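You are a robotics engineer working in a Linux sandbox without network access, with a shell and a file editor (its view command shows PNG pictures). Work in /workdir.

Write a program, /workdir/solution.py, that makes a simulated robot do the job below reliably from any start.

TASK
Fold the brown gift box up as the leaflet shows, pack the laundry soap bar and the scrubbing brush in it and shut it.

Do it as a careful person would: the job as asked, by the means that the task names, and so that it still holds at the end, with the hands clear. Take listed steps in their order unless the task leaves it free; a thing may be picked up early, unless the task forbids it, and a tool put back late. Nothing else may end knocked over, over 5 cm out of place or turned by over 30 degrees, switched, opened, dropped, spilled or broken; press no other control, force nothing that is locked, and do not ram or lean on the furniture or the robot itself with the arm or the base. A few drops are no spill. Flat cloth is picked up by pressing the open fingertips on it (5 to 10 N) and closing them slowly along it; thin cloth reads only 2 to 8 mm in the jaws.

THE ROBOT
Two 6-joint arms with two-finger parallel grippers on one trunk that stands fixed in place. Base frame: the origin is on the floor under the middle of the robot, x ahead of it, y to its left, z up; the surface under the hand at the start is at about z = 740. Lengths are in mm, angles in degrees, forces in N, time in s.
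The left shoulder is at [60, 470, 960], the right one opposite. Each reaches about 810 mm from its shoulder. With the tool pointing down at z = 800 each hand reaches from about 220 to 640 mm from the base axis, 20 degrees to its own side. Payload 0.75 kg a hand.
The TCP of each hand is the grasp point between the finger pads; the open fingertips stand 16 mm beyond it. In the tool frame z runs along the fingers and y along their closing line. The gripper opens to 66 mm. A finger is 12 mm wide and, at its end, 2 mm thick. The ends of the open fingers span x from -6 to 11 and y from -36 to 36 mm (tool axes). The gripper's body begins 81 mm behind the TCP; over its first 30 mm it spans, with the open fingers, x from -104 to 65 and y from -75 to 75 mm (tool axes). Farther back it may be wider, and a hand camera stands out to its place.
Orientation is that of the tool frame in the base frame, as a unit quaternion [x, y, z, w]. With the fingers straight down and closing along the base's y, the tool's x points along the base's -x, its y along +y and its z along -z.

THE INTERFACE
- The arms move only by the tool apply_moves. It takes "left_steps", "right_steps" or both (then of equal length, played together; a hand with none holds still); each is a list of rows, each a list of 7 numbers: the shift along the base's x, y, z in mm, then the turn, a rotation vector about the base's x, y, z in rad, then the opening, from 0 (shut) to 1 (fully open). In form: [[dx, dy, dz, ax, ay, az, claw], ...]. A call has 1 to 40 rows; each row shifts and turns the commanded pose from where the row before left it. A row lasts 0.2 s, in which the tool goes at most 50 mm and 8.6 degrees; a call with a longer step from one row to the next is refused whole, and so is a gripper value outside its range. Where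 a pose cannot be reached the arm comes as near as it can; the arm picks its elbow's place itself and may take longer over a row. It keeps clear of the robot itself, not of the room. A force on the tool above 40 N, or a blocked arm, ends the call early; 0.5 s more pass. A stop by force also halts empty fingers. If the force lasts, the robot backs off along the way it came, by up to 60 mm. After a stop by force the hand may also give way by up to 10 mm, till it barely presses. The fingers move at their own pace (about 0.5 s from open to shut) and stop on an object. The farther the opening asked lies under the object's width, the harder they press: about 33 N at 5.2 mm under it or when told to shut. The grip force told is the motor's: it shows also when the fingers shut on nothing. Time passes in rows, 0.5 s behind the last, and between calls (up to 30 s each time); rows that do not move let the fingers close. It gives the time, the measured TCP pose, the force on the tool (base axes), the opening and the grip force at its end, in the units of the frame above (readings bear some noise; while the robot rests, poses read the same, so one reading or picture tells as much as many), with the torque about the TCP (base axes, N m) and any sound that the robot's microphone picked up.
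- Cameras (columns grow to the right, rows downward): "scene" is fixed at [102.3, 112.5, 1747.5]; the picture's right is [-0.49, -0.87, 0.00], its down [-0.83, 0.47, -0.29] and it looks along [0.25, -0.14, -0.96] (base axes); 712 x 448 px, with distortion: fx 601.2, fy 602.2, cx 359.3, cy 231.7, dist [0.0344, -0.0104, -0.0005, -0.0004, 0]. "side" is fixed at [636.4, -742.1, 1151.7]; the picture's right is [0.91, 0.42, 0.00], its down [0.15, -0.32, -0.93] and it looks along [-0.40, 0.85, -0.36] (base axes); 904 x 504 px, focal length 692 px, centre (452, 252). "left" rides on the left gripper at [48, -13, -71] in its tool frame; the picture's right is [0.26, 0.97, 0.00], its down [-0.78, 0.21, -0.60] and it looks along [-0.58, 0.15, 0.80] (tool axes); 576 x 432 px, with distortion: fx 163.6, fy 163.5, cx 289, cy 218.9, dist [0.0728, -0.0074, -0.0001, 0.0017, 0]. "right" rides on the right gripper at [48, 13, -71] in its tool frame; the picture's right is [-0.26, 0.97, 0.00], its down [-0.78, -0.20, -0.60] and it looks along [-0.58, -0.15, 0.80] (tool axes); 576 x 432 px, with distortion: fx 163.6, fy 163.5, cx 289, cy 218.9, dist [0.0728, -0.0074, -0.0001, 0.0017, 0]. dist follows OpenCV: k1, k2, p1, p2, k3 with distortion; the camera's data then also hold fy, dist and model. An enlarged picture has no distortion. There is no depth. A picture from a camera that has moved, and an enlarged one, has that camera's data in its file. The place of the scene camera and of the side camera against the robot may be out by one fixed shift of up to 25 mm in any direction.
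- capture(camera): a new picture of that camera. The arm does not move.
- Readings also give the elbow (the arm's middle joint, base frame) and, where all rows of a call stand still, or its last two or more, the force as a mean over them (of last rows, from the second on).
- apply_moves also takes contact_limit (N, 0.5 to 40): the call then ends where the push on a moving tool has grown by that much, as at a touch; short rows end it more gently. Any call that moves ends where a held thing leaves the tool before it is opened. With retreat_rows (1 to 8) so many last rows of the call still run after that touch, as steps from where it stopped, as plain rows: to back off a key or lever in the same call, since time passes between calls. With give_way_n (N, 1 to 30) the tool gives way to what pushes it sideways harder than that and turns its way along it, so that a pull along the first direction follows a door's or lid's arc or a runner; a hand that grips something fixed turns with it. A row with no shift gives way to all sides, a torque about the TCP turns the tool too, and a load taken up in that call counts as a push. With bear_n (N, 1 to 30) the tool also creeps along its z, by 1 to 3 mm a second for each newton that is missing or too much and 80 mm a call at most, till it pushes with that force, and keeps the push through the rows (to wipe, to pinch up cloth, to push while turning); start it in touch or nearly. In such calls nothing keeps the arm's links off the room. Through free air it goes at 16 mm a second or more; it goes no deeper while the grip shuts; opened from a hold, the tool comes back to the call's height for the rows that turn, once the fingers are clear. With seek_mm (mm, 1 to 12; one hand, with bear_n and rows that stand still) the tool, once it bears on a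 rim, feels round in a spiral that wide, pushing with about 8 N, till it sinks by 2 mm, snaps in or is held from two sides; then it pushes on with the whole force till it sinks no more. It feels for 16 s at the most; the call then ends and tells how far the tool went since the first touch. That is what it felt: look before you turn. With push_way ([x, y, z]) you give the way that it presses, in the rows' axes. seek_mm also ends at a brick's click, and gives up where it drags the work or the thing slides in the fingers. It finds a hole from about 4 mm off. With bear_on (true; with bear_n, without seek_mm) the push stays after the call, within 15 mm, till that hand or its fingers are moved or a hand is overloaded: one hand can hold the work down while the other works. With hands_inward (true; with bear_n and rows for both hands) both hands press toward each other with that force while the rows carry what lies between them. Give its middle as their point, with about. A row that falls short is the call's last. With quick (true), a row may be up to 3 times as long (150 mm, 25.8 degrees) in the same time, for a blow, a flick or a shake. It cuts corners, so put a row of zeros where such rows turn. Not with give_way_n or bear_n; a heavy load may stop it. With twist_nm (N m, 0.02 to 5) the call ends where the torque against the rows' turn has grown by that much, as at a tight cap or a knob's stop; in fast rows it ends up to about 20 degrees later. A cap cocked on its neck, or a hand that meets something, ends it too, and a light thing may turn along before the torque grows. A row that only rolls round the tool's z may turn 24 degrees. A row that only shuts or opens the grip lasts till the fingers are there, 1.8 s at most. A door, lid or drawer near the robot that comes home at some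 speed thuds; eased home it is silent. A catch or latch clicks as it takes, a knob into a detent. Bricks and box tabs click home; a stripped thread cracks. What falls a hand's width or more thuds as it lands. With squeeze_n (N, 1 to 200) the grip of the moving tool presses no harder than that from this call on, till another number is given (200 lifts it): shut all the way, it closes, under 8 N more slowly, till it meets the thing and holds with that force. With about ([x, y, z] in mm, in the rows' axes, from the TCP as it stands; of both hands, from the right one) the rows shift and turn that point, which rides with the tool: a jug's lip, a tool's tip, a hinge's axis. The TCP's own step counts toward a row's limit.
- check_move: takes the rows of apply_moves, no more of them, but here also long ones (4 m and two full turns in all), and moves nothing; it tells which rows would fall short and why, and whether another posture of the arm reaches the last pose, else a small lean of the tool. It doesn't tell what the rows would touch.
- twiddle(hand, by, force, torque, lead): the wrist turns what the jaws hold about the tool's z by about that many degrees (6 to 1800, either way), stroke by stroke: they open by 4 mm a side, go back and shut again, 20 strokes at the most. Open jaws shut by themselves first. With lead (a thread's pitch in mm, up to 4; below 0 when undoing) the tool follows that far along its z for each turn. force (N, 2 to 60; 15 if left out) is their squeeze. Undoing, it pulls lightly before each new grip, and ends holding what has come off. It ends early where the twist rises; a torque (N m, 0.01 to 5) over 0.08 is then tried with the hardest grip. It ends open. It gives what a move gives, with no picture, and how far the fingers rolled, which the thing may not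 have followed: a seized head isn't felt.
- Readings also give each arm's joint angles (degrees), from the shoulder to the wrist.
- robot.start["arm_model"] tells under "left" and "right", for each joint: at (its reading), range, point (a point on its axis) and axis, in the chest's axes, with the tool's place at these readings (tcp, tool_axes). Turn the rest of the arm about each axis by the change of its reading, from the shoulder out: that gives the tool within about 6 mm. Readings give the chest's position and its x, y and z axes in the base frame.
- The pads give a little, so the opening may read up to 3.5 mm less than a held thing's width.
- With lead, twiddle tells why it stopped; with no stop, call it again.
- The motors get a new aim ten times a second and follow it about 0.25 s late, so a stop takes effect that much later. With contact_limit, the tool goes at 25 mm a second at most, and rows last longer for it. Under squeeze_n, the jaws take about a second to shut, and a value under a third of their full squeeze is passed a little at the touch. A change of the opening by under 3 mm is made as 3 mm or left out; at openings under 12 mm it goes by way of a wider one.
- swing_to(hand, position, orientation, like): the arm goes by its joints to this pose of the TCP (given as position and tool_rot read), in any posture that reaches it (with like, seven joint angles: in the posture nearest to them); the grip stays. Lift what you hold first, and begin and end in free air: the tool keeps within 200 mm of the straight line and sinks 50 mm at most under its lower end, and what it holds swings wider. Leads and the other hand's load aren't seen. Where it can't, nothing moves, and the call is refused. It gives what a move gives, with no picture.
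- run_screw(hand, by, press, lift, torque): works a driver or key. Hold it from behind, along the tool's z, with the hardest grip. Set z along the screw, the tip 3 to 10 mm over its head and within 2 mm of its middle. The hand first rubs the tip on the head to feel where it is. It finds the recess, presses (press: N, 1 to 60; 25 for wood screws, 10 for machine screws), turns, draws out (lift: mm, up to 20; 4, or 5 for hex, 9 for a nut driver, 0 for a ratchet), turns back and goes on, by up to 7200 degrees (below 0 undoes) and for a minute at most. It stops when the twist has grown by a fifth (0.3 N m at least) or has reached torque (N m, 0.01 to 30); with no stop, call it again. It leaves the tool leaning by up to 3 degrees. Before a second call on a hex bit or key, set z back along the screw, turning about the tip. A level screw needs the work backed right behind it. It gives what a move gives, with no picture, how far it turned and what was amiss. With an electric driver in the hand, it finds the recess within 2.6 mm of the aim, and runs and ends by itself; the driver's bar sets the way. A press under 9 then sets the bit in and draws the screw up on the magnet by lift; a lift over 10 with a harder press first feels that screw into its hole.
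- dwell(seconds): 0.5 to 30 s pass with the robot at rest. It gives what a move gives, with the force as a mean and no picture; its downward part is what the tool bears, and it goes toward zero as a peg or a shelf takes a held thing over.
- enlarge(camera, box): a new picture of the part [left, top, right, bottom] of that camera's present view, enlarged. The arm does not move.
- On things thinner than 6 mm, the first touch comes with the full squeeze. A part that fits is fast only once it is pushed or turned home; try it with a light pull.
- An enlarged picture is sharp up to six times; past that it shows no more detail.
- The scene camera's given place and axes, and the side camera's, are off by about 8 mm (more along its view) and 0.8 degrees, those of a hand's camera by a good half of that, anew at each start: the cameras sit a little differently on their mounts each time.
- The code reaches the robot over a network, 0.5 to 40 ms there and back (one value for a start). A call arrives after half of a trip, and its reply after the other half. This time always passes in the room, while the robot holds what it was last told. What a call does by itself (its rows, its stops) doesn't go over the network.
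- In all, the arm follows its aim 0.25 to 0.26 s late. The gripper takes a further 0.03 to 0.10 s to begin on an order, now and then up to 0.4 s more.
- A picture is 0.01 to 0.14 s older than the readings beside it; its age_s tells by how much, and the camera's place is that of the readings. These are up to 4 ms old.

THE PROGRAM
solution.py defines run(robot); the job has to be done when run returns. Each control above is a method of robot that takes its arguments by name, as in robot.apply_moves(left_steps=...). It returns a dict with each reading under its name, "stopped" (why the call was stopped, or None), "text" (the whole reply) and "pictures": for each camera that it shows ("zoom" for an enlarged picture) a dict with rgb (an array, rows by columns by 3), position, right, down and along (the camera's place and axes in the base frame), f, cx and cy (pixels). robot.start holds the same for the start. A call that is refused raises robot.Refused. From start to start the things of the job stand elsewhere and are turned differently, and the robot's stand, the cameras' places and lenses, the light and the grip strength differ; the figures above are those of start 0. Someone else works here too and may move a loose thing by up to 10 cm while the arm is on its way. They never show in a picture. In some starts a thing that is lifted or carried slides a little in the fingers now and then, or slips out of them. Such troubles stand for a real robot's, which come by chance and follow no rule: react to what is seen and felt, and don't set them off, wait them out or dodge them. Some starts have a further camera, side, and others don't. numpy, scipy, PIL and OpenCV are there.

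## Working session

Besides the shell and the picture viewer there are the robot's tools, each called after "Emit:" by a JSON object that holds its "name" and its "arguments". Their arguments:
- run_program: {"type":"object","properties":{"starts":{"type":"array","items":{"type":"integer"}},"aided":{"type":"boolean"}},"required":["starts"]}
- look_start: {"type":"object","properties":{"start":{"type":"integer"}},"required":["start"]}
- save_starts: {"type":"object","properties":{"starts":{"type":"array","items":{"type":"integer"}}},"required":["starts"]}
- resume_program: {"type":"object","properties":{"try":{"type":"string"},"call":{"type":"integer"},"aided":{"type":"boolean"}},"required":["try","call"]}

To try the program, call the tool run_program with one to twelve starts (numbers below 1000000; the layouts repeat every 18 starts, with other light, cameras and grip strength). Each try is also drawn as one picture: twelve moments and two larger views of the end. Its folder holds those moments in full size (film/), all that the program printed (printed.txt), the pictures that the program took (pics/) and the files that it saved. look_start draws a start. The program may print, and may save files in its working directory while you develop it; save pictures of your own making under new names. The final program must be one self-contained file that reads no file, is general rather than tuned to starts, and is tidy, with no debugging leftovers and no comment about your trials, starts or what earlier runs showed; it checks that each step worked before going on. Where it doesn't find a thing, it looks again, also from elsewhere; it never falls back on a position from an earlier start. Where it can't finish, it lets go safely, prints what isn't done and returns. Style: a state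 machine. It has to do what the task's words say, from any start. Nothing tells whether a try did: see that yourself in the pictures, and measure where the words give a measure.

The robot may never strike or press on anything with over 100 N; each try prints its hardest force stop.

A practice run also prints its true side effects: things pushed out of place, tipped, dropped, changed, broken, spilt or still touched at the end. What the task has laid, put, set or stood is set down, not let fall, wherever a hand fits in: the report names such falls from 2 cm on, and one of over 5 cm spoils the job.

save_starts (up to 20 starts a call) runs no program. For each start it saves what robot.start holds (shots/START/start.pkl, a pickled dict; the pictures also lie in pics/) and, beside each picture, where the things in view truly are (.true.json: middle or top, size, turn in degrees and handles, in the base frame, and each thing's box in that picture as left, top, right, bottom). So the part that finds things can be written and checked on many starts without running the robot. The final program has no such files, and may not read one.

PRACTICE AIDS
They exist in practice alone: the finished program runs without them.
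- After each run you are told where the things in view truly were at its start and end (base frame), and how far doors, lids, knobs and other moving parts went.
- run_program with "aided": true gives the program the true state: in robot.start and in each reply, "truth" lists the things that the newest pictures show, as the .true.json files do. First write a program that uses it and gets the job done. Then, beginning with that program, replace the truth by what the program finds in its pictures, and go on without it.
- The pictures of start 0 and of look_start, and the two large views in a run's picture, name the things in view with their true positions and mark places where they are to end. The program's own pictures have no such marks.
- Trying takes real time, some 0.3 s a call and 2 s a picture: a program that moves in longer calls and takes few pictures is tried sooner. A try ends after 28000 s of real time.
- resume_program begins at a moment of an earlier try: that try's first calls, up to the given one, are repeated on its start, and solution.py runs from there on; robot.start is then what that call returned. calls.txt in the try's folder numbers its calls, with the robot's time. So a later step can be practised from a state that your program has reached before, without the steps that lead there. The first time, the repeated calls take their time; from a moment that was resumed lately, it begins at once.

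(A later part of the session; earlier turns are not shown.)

```bash
cd /workdir; ls -la . src dev
```

```text
.:
total 52
drwxr-xr-x  8 agent agent 4096 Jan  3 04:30 .
drwxr-xr-x 22 root  root  4096 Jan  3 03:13 ..
drwxr-xr-x  2 agent agent 4096 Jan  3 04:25 dev
drwxr-xr-x  2 agent agent 4096 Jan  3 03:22 pics
drwxr-xr-x 23 agent agent 4096 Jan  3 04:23 runs
drwxr-xr-x 20 agent agent 4096 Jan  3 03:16 shots
-rw-r--r--  1 agent agent 8850 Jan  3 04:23 solution.py
drwxr-xr-x  2 agent agent 4096 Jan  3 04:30 src
drwxr-xr-x  3 agent agent 4096 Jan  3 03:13 start0

dev:
total 84
drwxr-xr-x 2 agent agent 4096 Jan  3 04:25 .
drwxr-xr-x 8 agent agent 4096 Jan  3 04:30 ..
-rw-r--r-- 1 agent agent  895 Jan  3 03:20 e1.py
-rw-r--r-- 1 agent agent 1718 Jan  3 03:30 e2.py
-rw-r--r-- 1 agent agent 1888 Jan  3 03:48 e3.py
-rw-r--r-- 1 agent agent 1018 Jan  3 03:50 e4.py
-rw-r--r-- 1 agent agent 2306 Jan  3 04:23 e5.py
-rw-r--r-- 1 agent agent 1058 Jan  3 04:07 e6.py
-rw-r--r-- 1 agent agent  444 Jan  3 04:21 e7.py
-rw-r--r-- 1 agent agent 5124 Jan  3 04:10 exp2.py
-rw-r--r-- 1 agent agent 3761 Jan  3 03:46 exp_lib.py
-rw-r--r-- 1 agent agent 1220 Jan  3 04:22 handview.py
-rw-r--r-- 1 agent agent 1181 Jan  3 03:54 id1.py
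-rw-r--r-- 1 agent agent  659 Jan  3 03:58 id2.py
-rw-r--r-- 1 agent agent  782 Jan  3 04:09 id3.py
-rw-r--r-- 1 agent agent 1420 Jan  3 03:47 kin.py
-rw-r--r-- 1 agent agent  932 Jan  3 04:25 lg.py
-rw-r--r-- 1 agent agent  977 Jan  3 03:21 mont.py
-rw-r--r-- 1 agent agent  668 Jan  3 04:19 top.py
-rw-r--r-- 1 agent agent 1176 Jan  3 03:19 util.py

src:
total 28
drwxr-xr-x 2 agent agent  4096 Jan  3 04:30 .
drwxr-xr-x 8 agent agent  4096 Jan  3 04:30 ..
-rw-r--r-- 1 agent agent 10079 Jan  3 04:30 m1_model.py
-rw-r--r-- 1 agent agent  4795 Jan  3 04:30 m2_rig.py
```

```bash
cd /workdir; cat src/m1_model.py src/m2_rig.py
```

```text
"""Folds the gift box, packs the soap bar and the brush into it and shuts it.

Lengths are in mm, forces in N, angles in degrees unless a name says otherwise.
Box frame: origin on the table under the middle of the base, y toward the lid, z up.
"""
import itertools
from dataclasses import dataclass, field

import cv2
import numpy as np
from scipy.spatial.transform import Rotation

HANDS = ("left", "right")
OTHER = {"left": "right", "right": "left"}
X, Y, Z = np.eye(3)
TABLE_Z = 740.0


class Trouble(Exception):
    """A step did not go as it should; the state machine looks again and decides."""


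# ---------------------------------------------------------------- small geometry

def sind(a):
    return np.sin(np.radians(a))


def cosd(a):
    return np.cos(np.radians(a))


def unit(v):
    v = np.asarray(v, float)
    return v / np.linalg.norm(v, axis=-1, keepdims=True)


def wrap(a):
    return (a + 180.0) % 360.0 - 180.0


def from_rotvec(v):
    return cv2.Rodrigues(np.asarray(v, float))[0]


def to_rotvec(rot):
    return Rotation.from_matrix(rot).as_rotvec()


def turn(axis, degrees):
    return from_rotvec(np.asarray(axis, float) * np.radians(degrees))


def tool_axes(z, y):
    """The tool's orientation with the fingers along z, closing as nearly as may be along y."""
    z = unit(z)
    y = unit(y - z * (y @ z))
    return np.stack([np.cross(y, z), y, z], 1)


@dataclass
class Frame:
    """A rigid transform."""
    rot: np.ndarray
    origin: np.ndarray

    def __call__(self, points):
        return np.asarray(points, float) @ self.rot.T + self.origin

    def __matmul__(self, inner):
        return Frame(self.rot @ inner.rot, self(inner.origin))

    def inverse(self):
        return Frame(self.rot.T, -self.origin @ self.rot)

    def flat(self):
        """Its place on the table as x, y and yaw."""
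        return np.array([*self.origin[:2], np.degrees(np.arctan2(self.rot[1, 0], self.rot[0, 0]))])


def on_table(place):
    return Frame(turn(Z, place[2]), np.array([place[0], place[1], TABLE_Z]))


def cuboid_distance(points, low, high):
    """Signed distance from points to an upright cuboid."""
    beyond = np.maximum(np.subtract(low, points), np.subtract(points, high))
    return np.linalg.norm(np.maximum(beyond, 0), axis=-1) + np.minimum(beyond.max(-1), 0)


# ---------------------------------------------------------------- the blank

BOARD = 2.8


@dataclass
class Panel:
    """A stiff part of the blank, as it lies flat. Its crease runs across `out`, `at` from the middle."""
    parent: str
    out: np.ndarray
    at: float
    outline: np.ndarray

    @property
    def length(self):
        return (self.outline @ self.out[:2]).max() - self.at


def make_panels():
    def both_halves(half):
        return np.array(half + [(-x, y) for x, y in half[::-1]], float)

    panels = {
        "base": Panel("", Y, 0.0, both_halves([(91.5, -76.5), (91.5, 76.5)])),
        "front wall": Panel("base", -Y, 76.5, both_halves([(93, -133.3), (93, -76.5)])),
        "wall top": Panel("front wall", -Y, 133.3, both_halves([(89.5, -140.2), (89.5, -133.3)])),
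        "inner wall": Panel("wall top", -Y, 140.2, both_halves([(86, -196.2), (89, -140.2)])),
        "back wall": Panel("base", Y, 76.5, both_halves([(92, 76.5), (92, 133.8)])),
        "lid": Panel("back wall", Y, 133.8, both_halves([(88, 133.8), (88, 276.8)])),
        "lid flap": Panel("lid", Y, 276.8, both_halves([(83, 276.8), (83, 312), (70.5, 326)])),
    }
    side = np.array([(91.5, -74.6), (148.8, -74.6), (148.8, 74.6), (91.5, 74.6)])
    ear = np.array([(95, 73.2), (147.3, 73.2), (147.3, 113), (137.5, 133), (95, 133)])
    wing = np.array([(87, 140.2), (107, 147), (118, 159), (128, 175), (135.6, 194.2), (135.6, 251), (87, 270)])
    for name, s in (("left", -1), ("right", 1)):
        panels[f"{name} side"] = Panel("base", s * X, 91.5, side * (s, 1))
        panels[f"{name} front ear"] = Panel(f"{name} side", -Y, 73.2, ear * (s, -1))
        panels[f"{name} back ear"] = Panel(f"{name} side", Y, 73.2, ear * (s, 1))
        panels[f"{name} lid wing"] = Panel("lid", s * X, 87.0, wing * (s, 1))
    return panels


PANELS = make_panels()
CREASES = [name for name in PANELS if name != "base"]
SIDES = ["left side", "right side"]
EARS = ["left front ear", "right front ear", "left back ear", "right back ear"]
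WINGS = ["left lid wing", "right lid wing"]
ROLL = ["front wall", "wall top", "inner wall"]
LID = ["back wall", "lid", "lid flap", *WINGS]


def crease_axis(name):
    """A point on a panel's crease and the direction about which it folds up, on the flat blank."""
    panel = PANELS[name]
    return panel.out * panel.at + Z * BOARD / 2, np.cross(panel.out, Z)


def panel_frames(angles):
    """Where each panel of the flat blank goes, in the box frame, at these crease angles."""
    frames = {"base": Frame(np.eye(3), np.zeros(3))}
    for name in CREASES:
        point, axis = crease_axis(name)
        rot = turn(axis, angles.get(name, 0.0))
        frames[name] = frames[PANELS[name].parent] @ Frame(rot, point - rot @ point)
    return frames


def box_distance(points, angles, skip=()):
    """Distance from points in the box frame to the nearest panel."""
    nearest = np.full(points.shape[:-1], np.inf)
    for name, frame in panel_frames(angles).items():
        if name not in skip:
            outline = PANELS[name].outline
            local = (points - frame.origin) @ frame.rot
            nearest = np.minimum(nearest, cuboid_distance(local, [*outline.min(0), 0], [*outline.max(0), BOARD]))
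    return nearest


# ---------------------------------------------------------------- the arms

SHOULDER = {"left": np.array([60.0, 470.0, 960.0]), "right": np.array([60.0, -470.0, 960.0])}
MIRROR = {"left": -1, "right": 1}
UPPER_ARM, FOREARM, WRIST_TO_TCP, ELBOW_OFFSET = 305.94, 300.0, 199.8, 11.31
JOINT_STIFFNESS = np.array([65.0, 350.0, 180.0, 30.0, 75.0, 15.0])  # N m per rad
JAW = 66.0
TIP = np.array([2.5, 0.0, 16.0])
PLATFORM = ([-400, -590, 780], [172, 590, 843])


def arm_forward(hand, q):
    """The TCP's position, the tool's orientation and the Jacobian (m, rad) at six joint angles."""
    s, shoulder = MIRROR[hand], SHOULDER[hand]
    waist = turn(Z, s * q[0])
    elbow = shoulder + waist @ turn(Y, q[1] + ELBOW_OFFSET)[:, 2] * UPPER_ARM
    forearm = waist @ turn(Y, q[1] + q[2])
    wrist = elbow + forearm[:, 2] * FOREARM
    rolled = forearm @ turn(Z, s * q[3])
    rot = rolled @ turn(Y, q[4]) @ turn(Z, s * q[5])
    tcp = wrist + rot[:, 2] * WRIST_TO_TCP
    axes = np.array([s * Z, waist[:, 1], waist[:, 1], s * forearm[:, 2], rolled[:, 1], s * rot[:, 2]])
    levers = (tcp - np.array([shoulder, shoulder, elbow, wrist, wrist, wrist])) / 1000
    return tcp, rot, np.hstack([np.cross(axes, levers), axes]).T


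def arm_inverse(hand, tcp, rot):
    """Joint angles, the stretch from shoulder to wrist, the wrist and the elbow, for arrays of poses."""
    s = MIRROR[hand]
    wrist = tcp - rot[..., 2] * WRIST_TO_TCP
    w = wrist - SHOULDER[hand]
    stretch = np.linalg.norm(w, axis=-1)
    d = np.clip(stretch, 50, UPPER_ARM + FOREARM - 0.1)
    azimuth = np.arctan2(w[..., 1], w[..., 0])
    slope = np.arctan2(np.hypot(w[..., 0], w[..., 1]), w[..., 2])
    upper = slope - np.arccos((UPPER_ARM ** 2 + d ** 2 - FOREARM ** 2) / (2 * UPPER_ARM * d))
    fore = slope + np.arccos((FOREARM ** 2 + d ** 2 - UPPER_ARM ** 2) / (2 * FOREARM * d))
    ca, sa, cf, sf = np.cos(azimuth), np.sin(azimuth), np.cos(fore), np.sin(fore)
    axes = np.stack([np.stack(row, -1) for row in
                     ((ca * cf, sa * cf, -sf), (-sa, ca, 0 * ca), (ca * sf, sa * sf, cf))], -2)
    m = axes @ rot
    upper = upper - np.radians(ELBOW_OFFSET)
    q = np.stack([s * azimuth, upper, fore - upper, s * np.arctan2(m[..., 1, 2], m[..., 0, 2]),
                  np.arccos(np.clip(m[..., 2, 2], -1, 1)), s * np.arctan2(m[..., 2, 1], -m[..., 2, 0])], -1)
    return np.degrees(q), stretch, wrist, wrist - axes[..., 2, :] * FOREARM


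# The hand as spheres (x, y, z, radius) in the tool frame. A finger's y counts from its pad's tip.
FINGER_BALLS = np.array([(2, 4.5, -2, 9), (-4, 9, -20, 11), (7, 9, -20, 11), (-13, 15, -46, 14), (15, 15, -46, 14),
                         (0, 17, -66, 18)], float)
BODY_BALLS = np.array([*[(x, y, -88, 18) for x in (-9, 9) for y in (-63, -32, 32, 63)], (0, 0, -90, 24),
                       (48, 0, -86, 19), (-18, 0, -116, 34), (-60, 0, -122, 18), (-86, 0, -116, 26),
                       (-104, 0, -106, 26), (0, 0, -155, 36), (0, 0, -200, 38)], float)
FOREARM_BALLS = np.linspace(0.17, 1, 6)
HAND_RADII = np.concatenate([FINGER_BALLS[:, 3], FINGER_BALLS[:, 3], BODY_BALLS[:, 3]])
ARM_RADII = np.concatenate([HAND_RADII, np.full(len(FOREARM_BALLS), 36.0)])
FINGER_COUNT = 2 * len(FINGER_BALLS)


def hand_balls(tcp, rot, width):
    """The centres of the hand's spheres for arrays of poses and openings."""
    side = np.concatenate([np.ones(len(FINGER_BALLS)), -np.ones(len(FINGER_BALLS)), np.zeros(len(BODY_BALLS))])
    local = np.concatenate([FINGER_BALLS[:, :3], FINGER_BALLS[:, :3] * (1, -1, 1), BODY_BALLS[:, :3]])
    local = local + np.multiply.outer(np.multiply.outer(np.asarray(width) / 2, side), Y)
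    return local @ np.swapaxes(rot, -1, -2) + tcp[..., None, :]


def arm_balls(hand, tcp, rot, width):
    """The centres of the spheres of the hand and the forearm."""
    _, _, wrist, elbow = arm_inverse(hand, tcp, rot)
    forearm = wrist[..., None, :] + (elbow - wrist)[..., None, :] * FOREARM_BALLS[:, None]
    return np.concatenate([hand_balls(tcp, rot, width), forearm], -2)


def arm_gap(one, others):
    """The least gap between one arm's spheres (any number of poses) and each of the other arm's poses."""
    a = one.reshape(-1, 3).astype(np.float32) - np.float32([400, 0, 800])
    b = others.astype(np.float32) - np.float32([400, 0, 800])
    square = (b * b).sum(-1)[..., None] + (a * a).sum(-1) - 2 * b @ a.T
    gaps = np.sqrt(np.maximum(square, 0)) - np.resize(ARM_RADII, len(a)).astype(np.float32)
    return (gaps.min(-1) - ARM_RADII).min(-1)


# ---------------------------------------------------------------- moving the arms

@dataclass
class Pose:
    """A pose of the tool with its opening."""
    tcp: np.ndarray
    rot: np.ndarray
    width: float

    def seen_from(self, frame):
        return Pose(frame(self.tcp), frame.rot @ self.rot, self.width)

    def shifted(self, by):
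        return Pose(self.tcp + by, self.rot, self.width)

    def opened(self, width):
        return Pose(self.tcp, self.rot, width)

    def tip(self, finger=0):
        """The tip of the finger on the tool's +y (1) or -y (-1) side, or the point between the tips."""
        return self.tcp + self.rot @ (TIP + Y * finger * self.width / 2)


def tip_at(point, rot, width=0.0, finger=0):
    """The pose that puts a fingertip at a point."""
    return Pose(point - rot @ (TIP + Y * finger * width / 2), rot, width)


class Rig:
    """The robot's two arms. `aim` is where each tool would rest now if nothing touched it."""

    def __init__(self, robot):
        self.robot = robot
        self.reply = robot.start
        self.heard = ""
        self.aim = {hand: self.pose(hand) for hand in HANDS}

    def take(self, reply):
        if "left_position" in reply:
            self.reply = reply
            self.heard += reply["text"]
        return reply

    def pose(self, hand):
        rot = Rotation.from_quat(self.reply[f"{hand}_tool_rot"]).as_matrix()
        width = float(np.clip(self.reply[f"{hand}_width"], 0, JAW))
        return Pose(np.array(self.reply[f"{hand}_position"], float), rot, width)

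    def joints(self, hand):
        return np.delete(self.reply[f"{hand}_joint angles"], 2)

    def effort(self, hand):
        """The force with which the tool pushes."""
        return -np.array(self.reply[f"{hand}_force"], float)

    def rows_to(self, hand, poses, step, angle):
        rows, last = [], self.aim[hand]
        for pose in poses:
            shift, spin = pose.tcp - last.tcp, to_rotvec(pose.rot @ last.rot.T)
            count = int(np.ceil(max(np.linalg.norm(shift) / step, np.degrees(np.linalg.norm(spin)) / angle, 1e-6)))
            rows += [[*map(float, shift / count), *map(float, spin / count), float(pose.width / JAW)]] * count
            last = pose
        self.aim[hand] = last
        return rows

    def move(self, paths, step=40.0, angle=8.0, **options):
        """Takes the hands through their lists of poses, together."""
        rows = {hand: self.rows_to(hand, poses, step, angle) for hand, poses in paths.items()}
        count = max(map(len, rows.values()))
        for hand in rows:
            rows[hand] += [[0.0] * 6 + [rows[hand][-1][6]]] * (count - len(rows[hand]))
        for first in range(0, count, 40):
            steps = {f"{hand}_steps": part[first:first + 40] for hand, part in rows.items()}
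            reply = self.take(self.robot.apply_moves(**steps, **options))
            if reply["stopped"]:
                for hand in HANDS:
                    self.aim[hand] = self.loaded_pose(hand)
                raise Trouble(reply["stopped"])

    def go(self, hand, *poses, **options):
        self.move({hand: poses}, **options)

    def settle(self, *hands, within=1.5, tries=2):
        """Makes up for the sag and friction of the joints, in free air."""
        for _ in range(tries):
            goals = {hand: self.aim[hand] for hand in hands
                     if np.linalg.norm(self.aim[hand].tcp - self.pose(hand).tcp) > within}
            if not goals:
                return
            for hand in goals:
                self.aim[hand] = self.pose(hand)
            self.move({hand: [goal] for hand, goal in goals.items()})

    def sprung(self, hand, pose, force):
        """The aim at which the soft arm pushes with that much more force than it does at `pose`."""
        jacobian = arm_forward(hand, self.joints(hand))[2]
        give = jacobian @ (jacobian[:3].T @ force / JOINT_STIFFNESS)
        return Pose(pose.tcp + 1000 * give[:3], from_rotvec(give[3:]) @ pose.rot, pose.width)

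    def loaded_pose(self, hand):
        """The aim as the force reading tells it."""
        return self.sprung(hand, self.pose(hand).opened(self.aim[hand].width), self.effort(hand))

    def push(self, hand, force, shift=0.0, **options):
        self.go(hand, self.sprung(hand, self.aim[hand], force).shifted(shift), **options)

    def hold_force(self, hand, force, tries=2, within=2.5):
        """Brings the push of a tool that is stuck on something to this force."""
        for _ in range(tries):
            error = force - self.effort(hand)
            if np.linalg.norm(error) < within:
                return
            self.push(hand, 0.7 * error)

    def picture(self, camera):
        return self.take(self.robot.capture(camera=camera))["pictures"][camera]
```

```bash
cd /workdir; cat dev/exp2.py dev/e5.py dev/util.py dev/lg.py dev/mont.py; ls runs; ls shots/0 shots/0/pics 2>/dev/null
```

```text
import pickle
np.set_printoptions(precision=1,suppress=True,linewidth=200)
HANDS=('left','right')
def unit(v):
    v=np.asarray(v,float); return v/np.linalg.norm(v)
def frame(z,y):
    z=unit(z); y=np.asarray(y,float); y=unit(y-z*(y@z)); return np.stack([np.cross(y,z),y,z],1)
def rv(v): return Rot.from_rotvec(v).as_matrix()
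def sind(a): return np.sin(np.radians(a))
def cosd(a): return np.cos(np.radians(a))
UP=np.array([0,0,1.])
DOWN=frame([0,0,-1],[0,1,0])
class Rig:
    def __init__(s,robot):
        s.robot=robot; s.T={}; s.log=[]; s.p={}; s.R={}; s.c={}
        s.r=robot.start
        for h in HANDS: s.sync(h); s.c[h]=min(1,max(0,s.r[h+'_width']/66))
        s.note(s.r)
    def sync(s,h): s.p[h],s.R[h]=s.pos(h),s.rot(h)
    def note(s,r):
        if 'left_position' in r:
            s.r=r
            for l in r['text'].split('\n'):
                if not l.startswith(('t:','left_','right_','chest','left joints allow','right joints allow')): print('   NOTE',l)
        for t in r.get('truth') or []: s.T[t['name'].replace('brown gift box ','')]=t
        s.log.append(({h:(s.p[h].copy(),s.R[h].copy()) for h in s.p},{k:v for k,v in r.items() if k not in('pictures',)}))
        return r
    def save(s): pickle.dump(s.log,open('log.pkl','wb'))
    def pos(s,h): return np.array(s.r[h+'_position'])
    def rot(s,h): return Rot.from_quat(s.r[h+'_tool_rot']).as_matrix()
    def F(s,h): return np.array(s.r[h+'_force'])
    def q(s,h): return np.delete(s.r[h+'_joint angles'],2)
    def rows(s,h,path,step,ang):
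        out=[]; p,R=s.p[h],s.R[h]
        for q,Q,c in path:
            q=p if q is None else np.asarray(q,float); Q=R if Q is None else Q; c=s.c[h] if c is None else c
            w=Rot.from_matrix(Q@R.T).as_rotvec()
            n=max(1,int(np.ceil(max(np.linalg.norm(q-p)/step,np.degrees(np.linalg.norm(w))/ang)-1e-6)))
            out+=[[*map(float,(q-p)/n),*map(float,w/n),float(c)]]*n
            p,R=q,Q; s.c[h]=c
        s.p[h],s.R[h]=p,R
        return out
    def go(s,left=None,right=None,step=40,ang=8,**kw):
        rows={h:s.rows(h,pa,step,ang) for h,pa in(('left',left),('right',right)) if pa}
        n=max(map(len,rows.values()))
        for h in rows: rows[h]+=[[0]*6+[s.c[h]]]*(n-len(rows[h]))
        if 'push_way' in kw: kw['push_way']=[float(v) for v in kw['push_way']]
        for i in range(0,n,40):
            r=s.note(s.robot.apply_moves(**{h+'_steps':v[i:i+40] for h,v in rows.items()},**kw))
            if r['stopped']:
                print('STOPPED',r['stopped'])
                for h in rows: s.sync(h)
                break
        return r
    def one(s,h,p=None,R=None,c=None,**kw): return s.go(**{h:[(p,R,c)]},**kw)
    def path(s,h,pa,**kw): return s.go(**{h:pa},**kw)
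    def by(s,h,d,**kw): return s.one(h,s.p[h]+d,**kw)
    def still(s,h,n,**kw): return s.path(h,[(None,None,None)]*n,**kw)
    def settle(s,h,n=3,tol=1.0,say=False):
        p,R=s.p[h],s.R[h]; es=[]
        for i in range(n+1):
            e=np.linalg.norm(s.pos(h)-p); a=np.degrees(Rot.from_matrix(R@s.rot(h).T).magnitude()); es.append(round(e,1))
            if (e<tol and a<1) or i==n: break
            s.sync(h); s.one(h,p,R)
        if say: print('settle',es)
    def swing(s,h,p,R,c=None):
        q=ik(h,np.asarray(p,float),R)
        like=None if q is None else [float(v) for v in np.insert(np.degrees(q),2,0)]
        s.note(s.robot.swing_to(hand=h,position=[float(v) for v in p],orientation=[float(v) for v in Rot.from_matrix(R).as_quat()],**({'like':like} if like else {})))
        s.p[h],s.R[h]=np.asarray(p,float),R
        if c is not None and c!=s.c[h]: s.one(h,c=c)
    def angles(s):
        b=s.T.get('brown gift box',{})
        return str((b.get('centre'),b.get('yaw'),b.get('tilt'),{k:t['now'] for k,t in s.T.items() if abs(t.get('now',0))>0.4}))
    def now(s,k): return s.T[k]['now']
    def cap(s,c): return s.note(s.robot.capture(camera=c))['pictures'][c]
    def zoom(s,c,X,half):
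        s.cams=getattr(s,'cams',{})
        if c not in s.cams or c in HANDS: s.cams[c]=s.robot.start.get('pictures',{}).get(c) if c not in HANDS and c in s.robot.start.get('pictures',{}) else s.cap(c)
        p=s.cams[c]
        d=np.asarray(X,float)-p['position']; z=d@p['along']
        u=p['cx']+p['f']*(d@p['right'])/z; v=p['cy']+p['f']*(d@p['down'])/z
        H,W=p['rgb'].shape[:2]; a=half*p['f']/z; b=a*H/W
        u=np.clip(u,a,W-a); v=np.clip(v,b,H-b)
        return s.note(s.robot.enlarge(camera=c,box=[int(max(0,u-a)),int(max(0,v-b)),int(min(W,u+a)),int(min(H,v+b))]))['pictures']['zoom']
    def box(s):
        b=s.T['brown gift box']; a=np.radians(b['yaw'])
        return np.array([*b['centre'][:2],740.]),rv([0,0,a])
    def W(s,*p):
        O,B=s.box(); return O+B@np.array(p,float)
def run(robot):
    g=Rig(robot)
    try: main(g)
    finally: g.save()
KP=np.array([65,350,180,30,75,15.])
def compliance(g,h):
    q=np.radians(g.q(h)); J=fk(h,q)[2].copy(); J[:3]/=1000
    C=J@np.diag(1/KP)@J[:3].T; C[:3]*=1000
    return C
def push(g,h,df,dp=(0,0,0),**kw):
    d=compliance(g,h)@np.asarray(df,float)
    return g.one(h,g.p[h]+d[:3]+dp,rv(d[3:])@g.R[h],**kw)
def main(g):
    h='left'
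    g.go(left=[([330,300,900],frame([0,0,-1],[1,0,0]),1)],right=[([350,-370,1030],DOWN,0)])
    g.cap('scene'); W=g.W
    O,B=g.box(); print(g.angles())
    d=unit([420,560,0]); z=unit(d*1.3+[0,0,-1]); Ra=frame(z,np.cross([0,0,1],d))
    g.one('right',W(80,-10,60)-16*z,Ra); g.one('right',W(80,-10,18)-16*z,step=15); g.settle('right')
    push(g,'right',-22*UP,-8*UP,step=4)
    for k in range(2): push(g,'right',0.7*(-25*UP-6*B[:,0]+g.F('right')))
    print('anchor',g.pos('right')+16*z-W(0,0,0),g.F('right'),g.angles())
    c=0.6
    def tipnow():
        O,B=g.box(); return B.T@(g.pos(h)+g.rot(h)@[0,-33*g.c[h],16]-O)
    def S(tag): print('  ',tag,tipnow(),'F',B.T@g.F(h),g.now('left side'),g.T['brown gift box']['centre'][:2])
    lean,fn=8,14
    O,B=g.box(); n=B[:,0]
    R=frame(B@[sind(lean),0,-cosd(lean)],B@[1,0,0])
    tip=lambda x,z:(O+B@[x,0,z]-R@[0,-33*c,16],R,c)
    g.path(h,[tip(-162,30)]); g.path(h,[tip(-162,7)],step=15); g.settle(h)
    g.still(h,8,bear_n=3,push_way=[0,0,-1]); g.sync(h)
    g.by(h,B@[22,0,0],step=1.5,bear_n=3,push_way=[0,0,-1]); S('slid')
    for k in range(3): push(g,h,0.7*(fn*n-3*UP+g.F(h)))
    S('set'); push(g,h,8*UP)
    for k in range(22):
        e=fn*n+g.F(h); e[2]=0
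        push(g,h,0.4*e,UP*4)
        if g.now('left side')>35 or abs(g.F(h)@n)<3: break
    S(k)
    if g.now('left side')<30: return
    d=compliance(g,h)@-g.F(h); g.p[h]=g.pos(h)+d[:3]; g.R[h]=rv(d[3:])@g.rot(h)
    arc=lambda a,r:tip(-91.5-r*cosd(a),1.4+r*sind(a))
    for a in (50,70): g.path(h,[arc(a,42)],step=4); S(a)
    R=frame(B@[sind(30),0,-cosd(30)],B@[1,0,0])@rv([0,0,0]); c=0.15
    g.path(h,[arc(20,60)]); g.settle(h); S('off')
    for a in (100,130,160,180,200):
        g.path(h,[arc(b,42) for b in range(40,a+1,10)],step=10); S(a); x=g.now('left side')
        if a in(130,200): g.zoom('side',W(-70,0,40),160)
        g.path(h,[arc(b,42) for b in range(a,19,-20)],step=20); print(a,x,'->',g.now('left side'))
    g.note(g.robot.dwell(seconds=15)); S('later')
    g.path(h,[arc(b,42) for b in range(40,201,10)],step=10); g.note(g.robot.dwell(seconds=20)); S('held')
    g.path(h,[arc(b,42) for b in range(190,29,-10)],step=10); S('  back')
    g.note(g.robot.dwell(seconds=15)); S('later')
    g.zoom('side',W(-70,0,40),160); print(g.angles())
import json, pickle, glob, numpy as np, cv2
from PIL import Image
def loadpic(path):
    p=json.load(open(path.replace('.png','.json')))
    p={k:(np.array(v) if isinstance(v,list) else v) for k,v in p.items()}
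    p['rgb']=np.array(Image.open(path).convert('RGB'))
    return p
def proj(p,X):
    X=np.asarray(X,float)-p['position']
    z=X@p['along']; x=X@p['right']/z; y=X@p['down']/z
    if 'dist' in p and p['dist'] is not None:
        k1,k2,p1,p2,k3=p['dist']; r2=x*x+y*y; s=1+r2*(k1+r2*(k2+r2*k3))
        x,y=x*s+2*p1*x*y+p2*(r2+2*x*x), y*s+p1*(r2+2*y*y)+2*p2*x*y
    return np.stack([p['cx']+p['f']*x,p['cy']+p.get('fy',p['f'])*y],-1),z
def rectify(p,O,U,V,nu,nv):
    u,v=np.meshgrid(np.arange(nu),np.arange(nv))
    X=np.asarray(O)+u[...,None]*np.asarray(U)+v[...,None]*np.asarray(V)
    uv,z=proj(p,X); uv[z<=0]=-9
    return cv2.remap(p['rgb'],uv[...,0].astype(np.float32),uv[...,1].astype(np.float32),cv2.INTER_LINEAR)
def start(i): return pickle.load(open(f'/workdir/shots/{i}/start.pkl','rb'))
def truth(i):
    th={}
    for f in glob.glob(f'/workdir/shots/{i}/pics/*.true.json'):
        for t in json.load(open(f))['things']: th[t['name']]=t
    return th
import pickle,sys,glob,numpy as np
sys.path.insert(0,'/workdir/dev')
from kin import *
np.set_printoptions(precision=1,suppress=True,linewidth=220)
run=sorted(glob.glob('/workdir/runs/'+sys.argv[1]+'*'))[-1]; h=sys.argv[2]; a,b=int(sys.argv[3]),int(sys.argv[4]); ty=float(sys.argv[5]); names=sys.argv[6:]
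L=pickle.load(open(run+'/log.pkl','rb')); T={}
for i,(cmd,r) in enumerate(L):
    for t in r.get('truth') or []: T[t['name'].replace('brown gift box ','')]=t
    if 'left_position' not in r or not a<=i<b: continue
    bx=T['brown gift box']; B=Rz(np.radians(bx['yaw'])); O=np.array([*bx['centre'][:2],740])
    R=Rot.from_quat(r[h+'_tool_rot']).as_matrix(); tip=np.array([0,ty*r[h+'_width']/2,16]); p=np.array(r[h+'_position'])+R@tip
    print(i,r['t'],B.T@(p-O),'cmd',B.T@(cmd[h][0]+cmd[h][1]@tip-p),'F',B.T@r[h+'_force'],'q',np.delete(r[h+'_joint angles'],2).round(0),[T[n]['now'] for n in names if n in T],bx['centre'][:2])
import sys,glob
from PIL import Image, ImageDraw
# usage: mont.py run cols width [indices or names...]
run=sorted(glob.glob('/workdir/runs/'+sys.argv[1]+'*'))[-1]; cols=int(sys.argv[2]); w=int(sys.argv[3])
fs=[f for f in sorted(glob.glob(run+'/pics/*.png')) if not f.split('/')[-1].startswith('000')]
if len(sys.argv)>4:
    sel=[]
    for a in sys.argv[4:]:
        if ':' in a: i,j=a.split(':'); sel+=fs[int(i) if i else None:int(j) if j else None]
        elif a.lstrip('-').isdigit(): sel.append(fs[int(a)])
        else: sel+=sorted(glob.glob(run+'/'+a))
    fs=sel
ims=[Image.open(f).convert('RGB') for f in fs]
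ims=[i.resize((w,int(i.size[1]*w/i.size[0])),Image.LANCZOS) for i in ims]
h=max(i.size[1] for i in ims)
M=Image.new('RGB',(w*cols,h*((len(ims)+cols-1)//cols)))
for k,(i,f) in enumerate(zip(ims,fs)):
    ImageDraw.Draw(i).text((3,3),f.split('/')[-1],fill=(255,0,0)); M.paste(i,((k%cols)*w,(k//cols)*h))
M.save('/workdir/pics/a.png'); print(run,len(fs),M.size)
002_start10
003_start10
004_start12
005_start12
006_start12
007_start12
008_start12
009_start12
010_start12
011_start12
012_start12
013_start16
013_start8
014_start12
015_start12
016_start12
017_start12
018_start12
019_start12
020_start12
021_start12
shots/0:
pics
start.pkl

shots/0/pics:
000_left.json
000_left.png
000_left.true.json
000_right.json
000_right.png
000_right.true.json
000_scene.json
000_scene.png
000_scene.true.json
000_side.json
000_side.png
000_side.true.json
```

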